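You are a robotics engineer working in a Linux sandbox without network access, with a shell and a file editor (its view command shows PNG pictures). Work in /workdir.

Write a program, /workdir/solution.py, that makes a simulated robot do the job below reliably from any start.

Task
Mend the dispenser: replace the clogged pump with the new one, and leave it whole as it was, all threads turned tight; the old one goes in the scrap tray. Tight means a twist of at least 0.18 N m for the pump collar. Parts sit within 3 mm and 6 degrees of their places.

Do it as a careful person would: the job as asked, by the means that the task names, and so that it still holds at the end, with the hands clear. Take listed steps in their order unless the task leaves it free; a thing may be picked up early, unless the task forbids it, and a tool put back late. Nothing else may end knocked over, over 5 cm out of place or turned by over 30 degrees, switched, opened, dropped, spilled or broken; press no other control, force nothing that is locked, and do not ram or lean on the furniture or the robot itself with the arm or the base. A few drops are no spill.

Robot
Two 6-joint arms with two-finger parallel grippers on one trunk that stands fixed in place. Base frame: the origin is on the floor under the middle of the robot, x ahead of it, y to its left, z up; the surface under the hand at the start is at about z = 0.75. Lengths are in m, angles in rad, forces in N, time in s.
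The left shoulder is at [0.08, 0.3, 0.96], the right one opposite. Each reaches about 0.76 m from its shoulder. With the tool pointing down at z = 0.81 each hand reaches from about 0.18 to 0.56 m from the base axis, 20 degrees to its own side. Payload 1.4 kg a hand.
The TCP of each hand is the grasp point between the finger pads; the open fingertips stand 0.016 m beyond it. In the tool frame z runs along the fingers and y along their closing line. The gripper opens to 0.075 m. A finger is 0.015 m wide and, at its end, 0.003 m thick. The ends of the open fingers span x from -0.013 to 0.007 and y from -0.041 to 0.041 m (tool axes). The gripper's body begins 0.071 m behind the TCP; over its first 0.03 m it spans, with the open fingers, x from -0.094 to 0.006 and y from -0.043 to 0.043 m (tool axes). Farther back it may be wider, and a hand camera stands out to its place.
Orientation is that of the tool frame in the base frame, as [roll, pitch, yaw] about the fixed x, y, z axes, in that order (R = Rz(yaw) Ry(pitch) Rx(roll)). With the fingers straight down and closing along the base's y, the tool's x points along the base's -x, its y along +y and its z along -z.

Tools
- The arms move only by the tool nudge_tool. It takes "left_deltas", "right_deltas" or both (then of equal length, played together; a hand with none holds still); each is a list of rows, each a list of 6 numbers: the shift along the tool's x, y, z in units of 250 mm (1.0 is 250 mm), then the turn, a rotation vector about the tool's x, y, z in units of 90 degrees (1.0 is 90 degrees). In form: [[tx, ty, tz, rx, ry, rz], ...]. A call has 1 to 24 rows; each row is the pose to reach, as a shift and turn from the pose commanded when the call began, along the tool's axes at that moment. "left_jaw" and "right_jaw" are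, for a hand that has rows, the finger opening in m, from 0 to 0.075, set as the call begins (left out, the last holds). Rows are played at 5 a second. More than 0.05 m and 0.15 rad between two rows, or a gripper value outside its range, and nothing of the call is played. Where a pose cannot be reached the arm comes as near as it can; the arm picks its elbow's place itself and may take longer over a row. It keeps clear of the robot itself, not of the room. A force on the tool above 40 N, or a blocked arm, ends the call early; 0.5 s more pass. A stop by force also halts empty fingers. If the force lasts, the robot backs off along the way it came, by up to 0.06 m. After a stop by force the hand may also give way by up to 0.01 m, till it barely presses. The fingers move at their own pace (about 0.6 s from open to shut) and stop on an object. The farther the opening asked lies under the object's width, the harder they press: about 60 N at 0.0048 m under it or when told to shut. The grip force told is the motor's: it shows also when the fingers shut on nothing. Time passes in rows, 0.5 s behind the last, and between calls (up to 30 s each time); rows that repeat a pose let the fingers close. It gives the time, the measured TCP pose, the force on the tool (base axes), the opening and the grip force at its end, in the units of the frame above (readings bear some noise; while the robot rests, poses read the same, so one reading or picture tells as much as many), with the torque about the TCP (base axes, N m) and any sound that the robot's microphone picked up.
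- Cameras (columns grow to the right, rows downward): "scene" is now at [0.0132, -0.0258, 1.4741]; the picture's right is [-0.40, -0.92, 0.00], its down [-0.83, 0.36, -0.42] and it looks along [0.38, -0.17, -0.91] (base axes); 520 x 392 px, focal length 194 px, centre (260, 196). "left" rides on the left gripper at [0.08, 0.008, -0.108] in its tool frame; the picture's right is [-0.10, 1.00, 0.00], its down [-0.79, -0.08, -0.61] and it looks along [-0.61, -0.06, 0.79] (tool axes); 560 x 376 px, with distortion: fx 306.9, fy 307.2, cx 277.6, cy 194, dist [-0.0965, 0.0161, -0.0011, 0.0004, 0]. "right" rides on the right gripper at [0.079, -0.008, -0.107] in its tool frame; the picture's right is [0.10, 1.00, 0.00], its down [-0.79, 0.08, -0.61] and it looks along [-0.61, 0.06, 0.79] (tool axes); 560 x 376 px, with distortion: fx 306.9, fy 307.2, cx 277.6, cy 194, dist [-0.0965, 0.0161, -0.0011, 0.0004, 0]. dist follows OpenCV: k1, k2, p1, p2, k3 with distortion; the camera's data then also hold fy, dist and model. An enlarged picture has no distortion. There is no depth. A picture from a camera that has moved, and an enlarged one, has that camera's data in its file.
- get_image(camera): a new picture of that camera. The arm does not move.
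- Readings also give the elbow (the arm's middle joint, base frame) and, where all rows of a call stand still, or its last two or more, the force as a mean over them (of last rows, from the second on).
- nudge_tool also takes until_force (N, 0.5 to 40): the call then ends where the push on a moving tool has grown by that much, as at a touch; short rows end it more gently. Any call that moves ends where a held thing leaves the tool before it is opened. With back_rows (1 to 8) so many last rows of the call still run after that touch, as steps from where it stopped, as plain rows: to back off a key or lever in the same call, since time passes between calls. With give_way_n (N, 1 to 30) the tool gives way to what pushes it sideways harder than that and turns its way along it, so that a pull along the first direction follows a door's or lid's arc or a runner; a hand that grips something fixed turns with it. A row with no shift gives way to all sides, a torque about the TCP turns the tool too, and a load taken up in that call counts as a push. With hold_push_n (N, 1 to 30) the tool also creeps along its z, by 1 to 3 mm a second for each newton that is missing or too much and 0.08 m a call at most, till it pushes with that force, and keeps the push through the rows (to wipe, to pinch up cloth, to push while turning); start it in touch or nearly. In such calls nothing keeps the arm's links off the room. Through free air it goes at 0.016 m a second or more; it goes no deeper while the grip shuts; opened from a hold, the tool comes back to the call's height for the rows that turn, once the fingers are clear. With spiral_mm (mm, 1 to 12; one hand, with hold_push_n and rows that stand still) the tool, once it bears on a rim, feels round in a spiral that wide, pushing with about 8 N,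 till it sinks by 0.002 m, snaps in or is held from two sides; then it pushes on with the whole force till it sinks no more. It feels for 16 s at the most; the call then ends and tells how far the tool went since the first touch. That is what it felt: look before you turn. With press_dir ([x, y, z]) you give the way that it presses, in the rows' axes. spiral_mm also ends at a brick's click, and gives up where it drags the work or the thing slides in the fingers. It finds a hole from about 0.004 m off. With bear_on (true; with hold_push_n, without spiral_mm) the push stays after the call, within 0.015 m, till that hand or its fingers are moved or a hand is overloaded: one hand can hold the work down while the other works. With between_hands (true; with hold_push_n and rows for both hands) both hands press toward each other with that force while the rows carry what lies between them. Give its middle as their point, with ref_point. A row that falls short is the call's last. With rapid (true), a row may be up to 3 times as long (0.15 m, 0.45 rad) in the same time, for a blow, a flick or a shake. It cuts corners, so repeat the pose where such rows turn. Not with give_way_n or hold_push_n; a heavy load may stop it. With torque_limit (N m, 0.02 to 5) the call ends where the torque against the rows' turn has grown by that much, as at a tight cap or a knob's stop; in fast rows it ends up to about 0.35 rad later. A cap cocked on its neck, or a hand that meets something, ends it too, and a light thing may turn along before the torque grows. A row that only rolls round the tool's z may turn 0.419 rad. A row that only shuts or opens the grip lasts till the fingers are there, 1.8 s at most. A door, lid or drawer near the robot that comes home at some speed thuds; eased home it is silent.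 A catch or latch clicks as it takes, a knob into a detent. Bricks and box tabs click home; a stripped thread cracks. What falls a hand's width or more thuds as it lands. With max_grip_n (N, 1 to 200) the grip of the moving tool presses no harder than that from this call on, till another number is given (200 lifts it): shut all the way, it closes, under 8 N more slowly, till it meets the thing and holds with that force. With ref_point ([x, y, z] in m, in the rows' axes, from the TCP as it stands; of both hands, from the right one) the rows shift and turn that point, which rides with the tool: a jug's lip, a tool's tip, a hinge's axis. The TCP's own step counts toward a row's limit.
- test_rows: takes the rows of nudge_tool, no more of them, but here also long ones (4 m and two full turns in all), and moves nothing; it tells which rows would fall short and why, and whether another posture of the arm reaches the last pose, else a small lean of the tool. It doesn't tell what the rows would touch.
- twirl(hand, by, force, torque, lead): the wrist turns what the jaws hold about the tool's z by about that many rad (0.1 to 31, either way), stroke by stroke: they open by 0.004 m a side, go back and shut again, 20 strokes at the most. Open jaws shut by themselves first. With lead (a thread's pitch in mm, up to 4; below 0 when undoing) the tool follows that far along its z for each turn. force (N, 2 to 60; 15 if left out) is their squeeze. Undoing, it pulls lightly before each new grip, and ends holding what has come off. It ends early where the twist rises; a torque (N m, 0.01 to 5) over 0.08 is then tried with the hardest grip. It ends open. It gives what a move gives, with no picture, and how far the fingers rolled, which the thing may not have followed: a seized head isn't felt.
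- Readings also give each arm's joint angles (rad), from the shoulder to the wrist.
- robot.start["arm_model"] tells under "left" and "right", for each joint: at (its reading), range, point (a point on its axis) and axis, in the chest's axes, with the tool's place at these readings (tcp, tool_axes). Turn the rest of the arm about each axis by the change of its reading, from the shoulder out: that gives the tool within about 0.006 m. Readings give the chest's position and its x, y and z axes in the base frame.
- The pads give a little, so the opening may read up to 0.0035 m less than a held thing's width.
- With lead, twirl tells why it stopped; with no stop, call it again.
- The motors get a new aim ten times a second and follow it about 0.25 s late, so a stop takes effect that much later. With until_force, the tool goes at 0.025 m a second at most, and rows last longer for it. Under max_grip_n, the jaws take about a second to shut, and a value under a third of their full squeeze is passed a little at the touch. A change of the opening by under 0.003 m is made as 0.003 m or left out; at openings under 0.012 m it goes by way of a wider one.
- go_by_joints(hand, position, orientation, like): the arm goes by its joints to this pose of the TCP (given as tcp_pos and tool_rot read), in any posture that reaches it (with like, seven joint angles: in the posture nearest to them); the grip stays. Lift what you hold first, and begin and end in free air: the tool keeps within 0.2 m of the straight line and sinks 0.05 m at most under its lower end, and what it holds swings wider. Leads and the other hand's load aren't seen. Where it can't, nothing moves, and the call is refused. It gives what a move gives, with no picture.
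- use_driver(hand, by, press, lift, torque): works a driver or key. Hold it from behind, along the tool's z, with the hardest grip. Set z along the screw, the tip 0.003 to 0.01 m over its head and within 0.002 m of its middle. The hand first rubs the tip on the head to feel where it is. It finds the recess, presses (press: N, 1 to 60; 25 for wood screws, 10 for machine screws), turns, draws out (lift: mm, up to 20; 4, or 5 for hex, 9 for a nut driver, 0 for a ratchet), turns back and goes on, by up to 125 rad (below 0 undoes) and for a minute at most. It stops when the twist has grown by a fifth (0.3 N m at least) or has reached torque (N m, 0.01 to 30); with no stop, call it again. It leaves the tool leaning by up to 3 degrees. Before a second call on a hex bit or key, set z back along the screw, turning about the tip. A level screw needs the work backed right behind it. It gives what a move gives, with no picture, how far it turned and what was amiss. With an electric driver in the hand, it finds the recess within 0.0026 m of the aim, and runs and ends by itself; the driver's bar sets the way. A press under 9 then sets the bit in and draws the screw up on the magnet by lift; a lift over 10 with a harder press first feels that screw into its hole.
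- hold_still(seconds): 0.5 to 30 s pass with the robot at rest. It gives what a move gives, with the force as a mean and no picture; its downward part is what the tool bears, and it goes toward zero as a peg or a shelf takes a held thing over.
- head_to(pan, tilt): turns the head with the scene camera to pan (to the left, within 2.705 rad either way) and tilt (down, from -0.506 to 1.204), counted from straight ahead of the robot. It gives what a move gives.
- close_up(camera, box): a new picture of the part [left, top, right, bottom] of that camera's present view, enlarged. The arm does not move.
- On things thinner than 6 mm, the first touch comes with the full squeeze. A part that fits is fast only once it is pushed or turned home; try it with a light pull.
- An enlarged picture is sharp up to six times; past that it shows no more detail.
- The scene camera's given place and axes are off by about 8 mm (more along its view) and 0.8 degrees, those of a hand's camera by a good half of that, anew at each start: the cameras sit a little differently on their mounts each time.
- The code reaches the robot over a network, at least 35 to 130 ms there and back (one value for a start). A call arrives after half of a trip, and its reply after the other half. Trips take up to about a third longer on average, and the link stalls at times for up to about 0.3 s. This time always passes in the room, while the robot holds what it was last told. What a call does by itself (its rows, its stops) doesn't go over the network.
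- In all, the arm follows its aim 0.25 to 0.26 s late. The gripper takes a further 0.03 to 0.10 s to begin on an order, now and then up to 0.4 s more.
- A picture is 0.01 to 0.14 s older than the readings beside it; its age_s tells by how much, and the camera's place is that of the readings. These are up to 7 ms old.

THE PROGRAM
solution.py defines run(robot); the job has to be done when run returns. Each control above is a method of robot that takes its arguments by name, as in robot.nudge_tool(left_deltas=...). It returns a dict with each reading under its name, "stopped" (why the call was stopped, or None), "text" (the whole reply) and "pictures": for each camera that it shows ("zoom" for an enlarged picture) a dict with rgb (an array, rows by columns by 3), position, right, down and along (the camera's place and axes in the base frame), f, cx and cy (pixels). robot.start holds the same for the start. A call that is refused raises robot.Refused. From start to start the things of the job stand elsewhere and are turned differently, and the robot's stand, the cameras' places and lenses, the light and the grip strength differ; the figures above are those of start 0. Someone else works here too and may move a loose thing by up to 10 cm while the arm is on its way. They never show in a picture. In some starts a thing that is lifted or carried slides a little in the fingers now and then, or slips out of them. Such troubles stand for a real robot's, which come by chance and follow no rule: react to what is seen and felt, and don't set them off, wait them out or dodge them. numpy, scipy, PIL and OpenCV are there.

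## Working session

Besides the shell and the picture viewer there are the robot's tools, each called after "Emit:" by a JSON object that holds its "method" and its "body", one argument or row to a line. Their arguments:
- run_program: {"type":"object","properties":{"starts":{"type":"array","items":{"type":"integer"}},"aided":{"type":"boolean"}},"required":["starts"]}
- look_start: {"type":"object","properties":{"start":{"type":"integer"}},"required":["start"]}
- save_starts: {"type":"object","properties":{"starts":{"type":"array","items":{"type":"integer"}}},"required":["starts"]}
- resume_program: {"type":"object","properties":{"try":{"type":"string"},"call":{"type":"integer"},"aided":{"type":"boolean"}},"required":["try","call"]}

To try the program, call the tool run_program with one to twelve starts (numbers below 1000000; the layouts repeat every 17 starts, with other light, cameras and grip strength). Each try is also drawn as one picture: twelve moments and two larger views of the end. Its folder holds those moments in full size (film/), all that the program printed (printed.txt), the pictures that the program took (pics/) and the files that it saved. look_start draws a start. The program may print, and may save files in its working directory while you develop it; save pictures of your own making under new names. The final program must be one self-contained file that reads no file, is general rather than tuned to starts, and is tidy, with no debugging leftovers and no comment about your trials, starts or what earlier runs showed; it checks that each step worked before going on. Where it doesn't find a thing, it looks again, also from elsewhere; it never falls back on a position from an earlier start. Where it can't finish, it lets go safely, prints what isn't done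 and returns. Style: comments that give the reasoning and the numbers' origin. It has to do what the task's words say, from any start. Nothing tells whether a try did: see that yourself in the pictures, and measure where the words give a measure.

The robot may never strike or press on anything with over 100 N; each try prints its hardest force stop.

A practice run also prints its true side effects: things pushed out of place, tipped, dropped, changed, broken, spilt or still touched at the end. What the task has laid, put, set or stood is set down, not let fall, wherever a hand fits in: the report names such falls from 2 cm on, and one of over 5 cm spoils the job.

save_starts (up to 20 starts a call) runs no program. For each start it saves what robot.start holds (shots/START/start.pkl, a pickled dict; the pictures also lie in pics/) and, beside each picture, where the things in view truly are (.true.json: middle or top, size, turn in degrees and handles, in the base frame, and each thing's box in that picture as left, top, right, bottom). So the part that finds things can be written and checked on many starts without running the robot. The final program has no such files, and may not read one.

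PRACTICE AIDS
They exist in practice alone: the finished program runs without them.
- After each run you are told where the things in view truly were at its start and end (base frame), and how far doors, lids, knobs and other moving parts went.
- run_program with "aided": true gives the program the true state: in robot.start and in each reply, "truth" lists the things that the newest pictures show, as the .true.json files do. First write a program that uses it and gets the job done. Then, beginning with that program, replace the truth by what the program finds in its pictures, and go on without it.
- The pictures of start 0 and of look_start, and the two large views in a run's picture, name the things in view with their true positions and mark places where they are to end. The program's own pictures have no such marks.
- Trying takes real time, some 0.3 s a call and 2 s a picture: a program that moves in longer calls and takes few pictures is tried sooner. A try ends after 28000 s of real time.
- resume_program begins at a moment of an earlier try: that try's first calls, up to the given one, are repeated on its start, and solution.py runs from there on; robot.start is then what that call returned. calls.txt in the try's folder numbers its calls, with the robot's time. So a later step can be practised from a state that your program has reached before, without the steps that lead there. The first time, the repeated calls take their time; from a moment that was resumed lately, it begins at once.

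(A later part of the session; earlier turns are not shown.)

```bash
cd /workdir; sed -n 200,620p src/85_mender*; cat src/90*
```

```text
    def steady(self):
        """The right hand holds the bottle at the work spot."""
        if self.steadied:
            return
        world, spot = self.world, self.work_spot()
        if norm(spot[:3, 3] - world.place("bottle")) > MM or abs(wrap(yaw_of(spot) - yaw_of(world.pose("bottle")), np.pi / 2)) > DEG:
            self.carry_to(spot)
        T = world.pose("bottle")
        self.take_bottle("right", self.holder(T, yaw_of(spot) + wrap(yaw_of(T) - yaw_of(spot), np.pi / 2)))
        self.steadied = True
        # About 5 N, with its own weight, keep it down when parts are pulled off.
        self.bear("right", 0.8 * self.WIND_UP / world.chains["right"].softness(world.pose("right")) * UP)
        world.rests("bottle", standing(T[:3, 3]))
        world.loosen("right rest", doubt(2, 2, 1, 1))
        self.must_see("right", "bottle")

    def release(self):
        if self.steadied:
            self.steadied = False
            self.open("right")
            self.back_off("right")

    # Taking apart

    def pull(self, most):
        """Pulls the left hand up, ever harder up to `most` newtons. Tells whether it came away."""
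        start = self.world.pose("left")
        for force in range(3, most + 1, 3):
            self.move("left", shift(z=2 * MM) @ start, load=-force * UP, pace=0.008)
            if self.world.place("left")[2] > start[2, 3] + 0.007:
                return True
        self.bear("left", FREE)
        return False

    def look_over(self, name, tried=()):
        """A close picture of a part, aslant to its axis and from another side than those tried."""
        world, T, opening = self.world, self.world.pose(name), GRIPS[name].opening
        if tried or norm(world.place("left") - T[:3, 3]) > 0.09:
            goals = [grip_frame(name, T, heading, 12 * DEG) for heading in np.arange(0, 360, 15) * DEG]
            options = [(self.awkward("left", goal) + novelty(angles_of(goal)[0], tried) + 0.03 * abs(goal[:3, 1] @ T[:3, 2]), goal)
                       for goal in goals]
            goal = best(options, lambda goal: self.grip_room("left", name, back(goal, 0.03)))
            self.travel("left", self.stance("left", goal, opening, 0.06), jaw=opening)
            self.must_see("left", name, margin=0.035)
        return self.must_see("left", name, around=world.skin(name), margin=0.02).view

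    def find_nozzle(self):
        """Looks at the head, from other sides if need be, till it is plain where its nozzle points."""
        world, tried = self.world, []
        for _ in range(4):
            view = self.look_over("head", tried)
            tried.append(angles_of(world.pose("left"))[0])
            turn = nozzle_turn(view, inv(world.camera("left")) @ world.pose("head"))
            if turn is not None:
                world.rehang("head", world.parent("head"), spin(turn))
                return
        raise Trouble("the head's nozzle is not to be seen")

    def take_off(self, name):
        world = self.world
        self.steady()
        if name == "collar":
            return self.unscrew()
        if name == "head":  # it turns at a touch, but its place is with the nozzle over a side of the bottle
            self.find_nozzle()
            turn = yaw_of(world.between("bottle", "head"))
            self.seats["head"] = shift(z=SEAT["head"]) @ spin(turn - wrap(turn, np.pi / 2))
        self.take("left", name, self.choose_grip(["left"], name)[1])
        world.gripped("left", name)
        start = world.pose("left")
        if not self.pull(21):
            world.rehang(name, "bottle")
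            raise Trouble(f"the {name} does not come off")
        self.lift("left", start)

    def over_bottle(self, z, heading):
        """The frame on the bottle's axis for what the left hand holds, with the hand at this heading."""
        return self.facing("left", self.world.pose("bottle") @ shift(z=z), heading)

    def way_down(self, hand):
        """The handiest attitude in which the hand, at heading 0, can put its thing on the table.

        Returns the frames in which it is let go and in which it comes to rest. It may have to tip the last
        14 degrees by itself, or to drop by a few millimetres where the fingertips stand out under it."""
        name = self.world.held(hand)
        upright, own = self.facing(hand, np.eye(4), 0), skin(hand_bulk(np.eye(4), GRIPS[name].opening))
        for tilt in rest_tilts(name):
            ways = []
            for side, off in lattice([1, -1], np.arange(-14, 15, 2) * DEG).reshape(-1, 2):
                T = resting(name, tip(side * tilt + off) @ upright)
                lean, low = angles_of(self.holding(hand, T))[1], apply(self.holding(hand, T), own)[:, 2].min()
                drop = max(TABLE_Z + 2 * MM - low, 0)
                if drop < 0.012 and lean > -40 * DEG:
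                    settled = tip(side * tilt) @ (spin(side * HEAD_ROLL) if 0 < tilt < np.pi else upright)
                    ways.append((drop + 0.02 * abs(off), shift(z=drop) @ T, resting(name, settled)))
            if ways:
                return min(ways, key=lambda way: way[0])[1:]
        raise NoRoom(f"the {name} can't be put down as it is held")

    def park(self, hand):
        """Puts the held thing on the table: the bottle close by, a part where it can be taken again beside that."""
        world, space, name = self.world, self.space, self.world.held(hand)
        bottle, (let_go, settled) = world.place("bottle"), self.way_down(hand)
        places = lattice(np.arange(0.25, 0.52, 0.015), np.arange(-0.1, 0.55, 0.015)).reshape(-1, 2)
        places = places[norm(places - world.chains["left"].base[:2]) < 0.46]  # its reach, pointing down
        # The cover is tall, so it goes farther off and leaves the near room to the others.
        aside = {"bottle": 0, "cover": 0.27, "old pump": -0.14}.get(name, 0.14)
        options = [(0.05 * norm(xy - bottle[:2] - [0, aside]) + 0.02 * (aside > 0 and xy[1] < bottle[1] + 0.06)
                    + 2 * MM * abs(off), (xy, world.chains[hand].ahead(xy) + off))
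                   for xy in places for off in np.arange(-120, 121, 20) * DEG]
        obstacles = space.obstacles(world.family(hand))
        to_grip = shift(*-self.holding(hand, let_go)[:2, 3])
        at = lambda option, T: standing(*option, z=0) @ to_grip @ T

        def worth(option):
            T = at(option, settled)
            room = space.footing(name, T, obstacles)
            if room >= 0:
                room = min(room, self.grip_room(hand, name, self.holding(hand, at(option, let_go)), 0.06 if aside else 0.02))
            if room >= 0 and tumbled(T):
                room = min(room, max(self.grip_room(self.hand_for(name), name, grip_frame(name, T, heading, lean), skip=HANDS)
                                     for cost, heading, lean in ways_to_right(name, T, True) if not cost))
            return room

        option = best(options, worth, 0, f"there is no room to put the {name} down")
        self.set_down(hand, at(option, let_go), at(option, settled))

    @staticmethod
    def hand_for(name):
        return "right" if name == "old pump" else "left"

    def scrap_old_pump(self):
        world = self.world
        if world.held("right") != "old pump":
            self.rest("left")
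            self.release()
            self.fetch("old pump")

        def lying(place, z=0.0):
            """The pump in the tray, on its flange and the end of its tube, the hand on top but for a roll."""
            x, y, turn, roll = place
            pump = shift(z=z) @ world.pose("scrap") @ lying_in_scrap(x, y, turn)
            fingers = world.between("old pump", "right")[:3, 2]
            return pump @ spin(roll - bearing(fingers))

        # The tray's floor is 183 by 113 mm: these places leave 10 mm or more round the pump.
        places = [(x, y, end + skew * DEG, roll * DEG) for x in (-0.012, 0, 0.012) for end in (0, np.pi)
                  for y, skew in ((0, 0), (0, 15), (0, -15), (0, 30), (0, -30), (0.022, 0), (-0.022, 0))
                  for roll in (0, -15, 15)]
        hand_at = lambda place, z=0.0: self.holding("right", lying(place, z))
        options = [(np.abs([x, y, wrap(turn, np.pi), roll]) @ [0.15, 0.1, 0.005, 0.02]
                    + self.awkward("right", hand_at((x, y, turn, roll))), (x, y, turn, roll))
                   for x, y, turn, roll in places]
        worth = lambda place: self.space.room("right", [hand_at(place, z) for z in (0.012, 0.06)],
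                                              GRIPS["old pump"].opening, ["scrap"])
        place = best(options, worth, -3 * MM, "the scrap tray is out of reach")
        self.bring("right", lying(place, 0.06))
        # Only one end of the tray is in view from here, and this far out the hand may be 4 cm off.
        view, T = self.picture("right", world.skin("scrap"), 0.03), world.pose("scrap")
        suspects = [(view, None, T @ shift(x, y), doubt(7, 0.3, 0.1, 3))
                    for x in np.arange(-3, 4) * 0.015 for y in (-0.02, 0, 0.02)]
        if self.choose("right", "scrap", suspects, self.SURE) is None:
            self.astray.add("scrap")
            raise Trouble("the scrap tray is not where it was")
        self.bring("right", lying(place, 0.025))
        self.see("right", "scrap")
        if abs(self.lower("right", hand_at(place))) > 0.01:
            raise Trouble("the old pump does not rest in the scrap tray")
        self.feel("right")
        self.open("right", "scrap")
        self.back_off("right")
        self.move("right", back(world.pose("right"), 0.03))
        if self.choose("right", "old pump", self.in_scrap("right")) is None:
            world.rehang("old pump", None)
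            self.astray.add("old pump")
            raise Trouble("the old pump is not to be seen in the scrap tray")
        self.rest("right")

    # The collar's thread

    def at_collar(self, heading):
        return grip_frame("collar", self.world.pose("collar"), heading, 0)

    def stroke(self):
        """The headings between which the left hand can turn the collar without meeting the right one."""
        ahead = self.world.chains["left"].ahead(self.world.place("collar"))
        headings = ahead + np.arange(-120, 121, 5) * DEG
        rooms = np.array([self.space.room("left", [self.at_collar(heading)], GRIPS["collar"].opening,
                                          self.world.family("bottle")) for heading in headings])
        runs = np.cumsum(rooms < min(4 * MM, rooms.max() / 2))
        free = headings[runs == runs[rooms.argmax()]][1:]
        if len(free) < 6:
            raise Trouble("there is no room to turn the collar")
        return free[0], free[-1]

    def regrip(self, heading, force=None):
        self.open("left")
        self.move("left", self.at_collar(heading), load=FREE)
        self.see("left", "collar", around=self.world.skin("collar"), margin=0.03)
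        self.settle("left", self.at_collar(heading), 1.5 * MM)
        self.shut("left", "collar", force)

    def wind(self, angle):
        """Takes in that the collar was turned by this much, to the left."""
        parent, T = self.world.things["collar"]
        self.world.things["collar"] = parent, shift(z=self.PITCH * angle / (2 * np.pi)) @ T
        self.world.loosen("collar", doubt(0, 0.4, 0, 0))

    def unscrew(self):
        first, last = self.stroke()
        self.take("left", "collar", self.at_collar(first))
        for _ in range(int(5 * 2 * np.pi / (last - first))):  # the thread has about three turns
            self.wind(last - first)
            self.move("left", self.at_collar(last))
            grip = self.world.between("left", "collar")
            if self.pull(6):
                self.world.put("collar", "left", grip, doubt(1.5, 2, 2, 1))
                self.world.gripped("left", "collar")
                return self.lift("left")
            self.regrip(first)
        raise Trouble("the collar does not come off")

    # Putting together

    def pick(self, hand, name, goal):
        self.take(hand, name, goal)
        self.world.gripped(hand, name)
        self.lift(hand)

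    def repark(self, name):
        """Takes a part however it can be taken, and sets it where there is room."""
        hand, goal, _ = self.choose_grip(HANDS, name, anyhow=True)
        self.pick(hand, name, goal)
        self.park(hand)
        self.rest(hand)

    def make_room(self, name):
        """One step toward a grip on a part that has come to a tight place: the holder, the part or its neighbour goes."""
        world = self.world
        self.rest("left")
        if self.steadied:
            self.release()
            return self.rest("right")
        try:
            self.repark(name)
        except NoRoom:
            others = [other for other in ("bottle", *self.STACK) if other != name and world.parent(other) is None]
            other = min(others, key=lambda other: norm(world.place(other) - world.place(name)))
            if world.held("left") or world.held("right") or norm(world.place(other) - world.place(name)) > 0.12:
                raise
            if other == "bottle":
                self.carry_to(self.work_spot(name))
            else:
                self.repark(other)

    def fetch(self, name):
        """Takes a part with a grip that serves for the next step, after setting it right if need be."""
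        world, hand, ends = self.world, self.hand_for(name), []
        if name == "head":  # best so that it can go on with its nozzle as it was
            ends = [(0.01 * abs(turn), world.pose("bottle") @ self.seats[name] @ spin(turn))
                    for turn in np.arange(-180, 180, 45) * DEG]
        for _ in range(7):
            try:
                if name == "head" and not tumbled(world.pose(name)):
                    self.find_nozzle()
                return self.pick(hand, name, self.choose_grip([hand], name, ends)[1])
            except NoRoom:
                if world.held(hand) or world.parent(name):
                    raise
                self.make_room(name)
        raise Trouble(f"the {name} can't be taken")

    def neck(self, heights=(0.095, 0.175)):
        """Points round the top of the dispenser."""
        return apply(self.world.pose("bottle"), lattice([-0.02, 0.02], [-0.02, 0.02], heights).reshape(-1, 3))

    def way_on(self, name):
        """Chooses how the hand is turned to put its part on. Returns the hand's frame by the part's height."""
        world = self.world
        family = world.family("bottle")
        ahead = world.chains["left"].ahead(world.place("bottle"))
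        # The head goes on with its nozzle as it was if there is room for that; else it is turned afterwards.
        liked = angles_of(self.holding("left", world.pose("bottle") @ self.seats[name]))[0] if name == "head" else ahead
        options = [(abs(off) * (0.015 if name == "head" else 0.002), liked + off) for off in np.arange(-180, 180, 10) * DEG]

        def worth(heading):
            low, high = (self.holding("left", self.over_bottle(z, heading)) for z in (SEAT[name], self.GATES[name][0]))
            return self.space.room("left", [low, high, back(low, 0.04)], GRIPS[name].opening, family)

        heading = best(options, worth, -5 * MM, f"there is no room to put the {name} on")
        if name != "head":
            return lambda z: self.over_bottle(z, heading)
        world.loosen("new pump", doubt(0.6, 0, 0, 0))  # its play in the neck is as much as the head forgives
        turn = spin(yaw_of(inv(world.pose("new pump")) @ self.over_bottle(0, heading)))
        return lambda z: world.pose("new pump") @ shift(z=z - SEAT["new pump"]) @ turn

    def line_up(self, name, at, z, load=None):
        """Brings the held part to a height on the axis, by both hands' cameras."""
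        self.move("left", self.holding("left", at(z + 0.004)), pace=0.008, load=load)
        around = self.neck((0.135, 0.185)) if name == "head" else self.neck()
        for _ in range(2):
            for camera, margin in (("right", 0.015), ("left", 0.025)):
                self.see(camera, name, "bottle", around=around, margin=margin)
            self.settle("left", self.holding("left", at(z)), 0.6 * MM)

    def put_on(self, name):
        world = self.world
        self.steady()
        if world.held("left") != name:
            self.fetch(name)
        if not self.steadied:
            self.rest("left")
            self.steady()
        at, gates = self.way_on(name), self.GATES[name]
        z = SEAT[name] + self.THREAD * (name == "collar")
        above = lambda: world.between("bottle", name)[2, 3] - z

        def press(force, T=np.eye(4)):
            with suppress(Trouble):  # a hard push may end as a blocked arm
                self.move("left", world.pose("bottle") @ shift(z=above()) @ T @ seated, load=force * UP)

        self.bring("left", at(gates[0] + 0.008))
        for gate in gates[:-1]:
            self.line_up(name, at, gate)
        for attempt in range(7):
            self.line_up(name, at, gates[-1], FREE if attempt else None)
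            seated = inv(world.pose("bottle")) @ self.holding("left", at(z))  # the hand's frame, in the bottle's
            self.lower("left", world.pose("bottle") @ shift(*0.5 * MM * np.sqrt(attempt) * toward(2.4 * attempt)) @ seated)
            self.see("right", name, "bottle", around=self.neck())
            # Caught on a rim, it is wriggled under a light push; if friction holds it there, it is set on anew.
            for k in range(4):
                if above() > 4 * MM:
                    press(4, frame(rotation((-1) ** k * 10 * DEG * UP), 0.4 * MM * k * toward(2.4 * k)))
            if above() < 4 * MM:
                break
        else:
            raise Trouble(f"the {name} does not go on")
        if name == "head":
            press(12)
        if name == "cover":  # it snaps home at 15 to 20 N, and pops off at a small pull
            self.heard = ""
            for force in range(12, 37, 4):
                press(force)
                if "snap" in self.heard:
                    break
        self.feel("left")
        self.open("left", "bottle", 2 * UP)
        if above() < 0:  # it can't be lower than its seat: the fingers have slid down on it
            world.put(name, "bottle", shift(z=z) @ spin(yaw_of(world.between("bottle", name))), world.SEATED)
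        self.back_off("left")
        if name == "cover" and self.heard.rfind("snap") <= self.heard.rfind("pop"):
            raise Trouble("the cover has not snapped home")

    def aim_nozzle(self):
        """Turns the head on its stem till the nozzle points as it did, to a third of the 6 degrees allowed."""
        world = self.world
        for left in range(3, -1, -1):
            self.find_nozzle()
            off = yaw_of(inv(self.seats["head"]) @ world.between("bottle", "head"))
            if abs(off) < (2 if left else 4) * DEG:
                return
            if left:
                end = world.pose("head") @ spin(-np.clip(off, -np.pi / 2, np.pi / 2))
                self.take("left", "head", self.choose_grip(["left"], "head", [(0, end)])[1])
                world.rehang("head", "left")
                self.move("left", self.holding("left", end))
                self.settle("left", self.holding("left", end))
                self.open("left", "bottle")
                self.back_off("left")
        raise Trouble("the nozzle does not point as it did")

    def check_seat(self, name):
        """Sees from two sides that a part fits the pictures better on its seat than 5 or 10 mm above it."""
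        world, scores, share = self.world, np.zeros(3), 0
        seat = shift(z=SEAT[name]) @ spin(yaw_of(world.between("bottle", name)))
        for camera in HANDS:
            self.see(camera, "bottle", around=self.neck())
            view, fits = self.picture(camera, self.neck(), 0.012), []
            with world.supposing():
                for z in (0, 5 * MM, 10 * MM):
                    world.put(name, "bottle", shift(z=z) @ seat, doubt(0.3, 0.5, 0.7, 1))
                    fits.append(world.match(camera, view, world.family("bottle"))[0])
            scores += [max(fit.score, 0) for fit in fits]
            share += fits[0].share[name] / 2
        if scores.argmax() > 0 or share < self.SEEN:
            raise Trouble(f"the {name} does not sit right")
        world.put(name, "bottle", self.seats[name], world.SEATED)
        self.fitted.add(name)

    def screw_on(self):
        """Turns the collar down in steps, small ones once it begins to bite, until the twist is well over 0.18 N m."""
        world = self.world
        self.steady()
        first, heading = stroke = self.stroke()
        self.take("left", "collar", self.at_collar(heading))
        twist = 0
        for _ in range(150):  # three turns take about 70 steps
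            step = 15 * DEG if twist < self.BITES else 4 * DEG
            if heading - step < first - 5 * DEG:
                heading = stroke[1]
                self.regrip(heading)
            heading -= step
            self.wind(-step)
            self.move("left", self.at_collar(heading), load=3 * UP)
            if abs(world.width("left") - GRIPS["collar"].width) > 2.5 * MM:
                raise Trouble("the fingers slid off the collar")
            twist = world.readings["left_moment"][2]
            if twist > self.BITES:
                twist = self.call("hold_still", seconds=1)["left_moment"][2]
                if twist > self.TIGHT:
                    break
        else:
            raise Trouble("the collar does not get tight")
        self.open("left")
        self.back_off("left")


def run(robot):
    Mender(robot).work()
```

Emit:
{"method": "resume_program", "body": {
  "try": "038_start83",
  "call": 427,
  "aided": true
}}

```text
start 83: the program ran to its end; ended at 711 s after 78 calls; force stops 0; side effects: disp collar on the floor; picture: runs/039_start83/film.png
truly, at the start (base frame, m): hand wash dispenser middle [0.394, 0.18, 0.81], turned -31.0 degrees; new pump middle [0.465, 0.445, 0.826], turned -74.0 degrees; pump head middle [0.392, 0.176, 0.904], turned -31.0 degrees; pump collar middle [0.394, 0.18, 0.867], turned -31.0 degrees; dust cover middle [0.394, 0.18, 0.884], turned -31.0 degrees; clogged pump middle [0.394, 0.18, 0.839], turned -31.0 degrees; disp scrap top [0.43, -0.233, 0.754], turned -79.0 degrees; scrap tray middle [0.43, -0.233, 0.759], turned -79.0 degrees; green spares tray middle [0.465, 0.445, 0.793], turned -74.0 degrees; leaflet middle [0.68, 0.179, 0.883], turned -86.0 degrees; fresh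 wet wipe middle [0.69, -0.241, 0.76], its own corners [[0.614, -0.222, 0.76], [0.615, -0.26, 0.76], [0.765, -0.26, 0.76], [0.764, -0.222, 0.76]], 65% lying open; pack of wet wipes middle [0.69, -0.242, 0.759]; crumpled wet wipe middle [0.644, -0.126, 0.762], its own corners [[0.578, -0.087, 0.778], [0.61, -0.163, 0.753], [0.68, -0.18, 0.77], [0.669, -0.083, 0.753]], 54% lying open; dish cloth middle [0.593, -0.542, 0.751], its own corners [[0.498, -0.443, 0.751], [0.493, -0.631, 0.751], [0.681, -0.638, 0.751], [0.687, -0.45, 0.751]], 100% lying open; plastic basket middle [0.723, -0.193, 0.788], turned -90.0 degrees; folded wet wipe middle [0.758, -0.12, 0.755], its own corners [[0.725, -0.082, 0.753], [0.724, -0.082, 0.753], [0.725, -0.083, 0.754], [0.726, -0.082, 0.754]], 27% lying open
truly, at the end (base frame, m): hand wash dispenser middle [0.37, 0.156, 0.81], turned -54.0 degrees; pump head middle [0.308, 0.301, 0.759], turned -36.0 degrees; dust cover middle [0.338, 0.417, 0.789], turned 70.0 degrees; clogged pump middle [0.427, -0.233, 0.764], turned -174.0 degrees; disp scrap top [0.43, -0.233, 0.754], turned -79.0 degrees; green spares tray middle [0.48, 0.436, 0.793], turned -76.0 degrees; scrap tray middle [0.43, -0.233, 0.759], turned -79.0 degrees; leaflet middle [0.68, 0.179, 0.883], turned -86.0 degrees; dish cloth middle [0.593, -0.542, 0.751], its own corners [[0.498, -0.443, 0.751], [0.493, -0.631, 0.751], [0.681, -0.638, 0.751], [0.687, -0.45, 0.751]], 100% lying open
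    ~~^^^^^^^^^^^^^^^^^^^^^^
  File "solution.py", line 2350, in go
    m.survey(); views(m); m.survey()
                ~~~~~^^^
  File "solution.py", line 2342, in views
    m.look_over(n); Log.say('VIEW',n,Log.n); tell(m,n)
    ~~~~~~~~~~~^^^
  File "solution.py", line 1840, in look_over
    return self.must_see("left", name, around=world.skin(name), margin=0.02).view
           ~~~~~~~~~~~~~^^^^^^^^^^^^^^^^^^^^^^^^^^^^^^^^^^^^^^^^^^^^^^^^^^^^
  File "solution.py", line 1278, in must_see
    raise Trouble(f"the {name} is not where it was")
<run_path>.Trouble: the collar is not where it was
```

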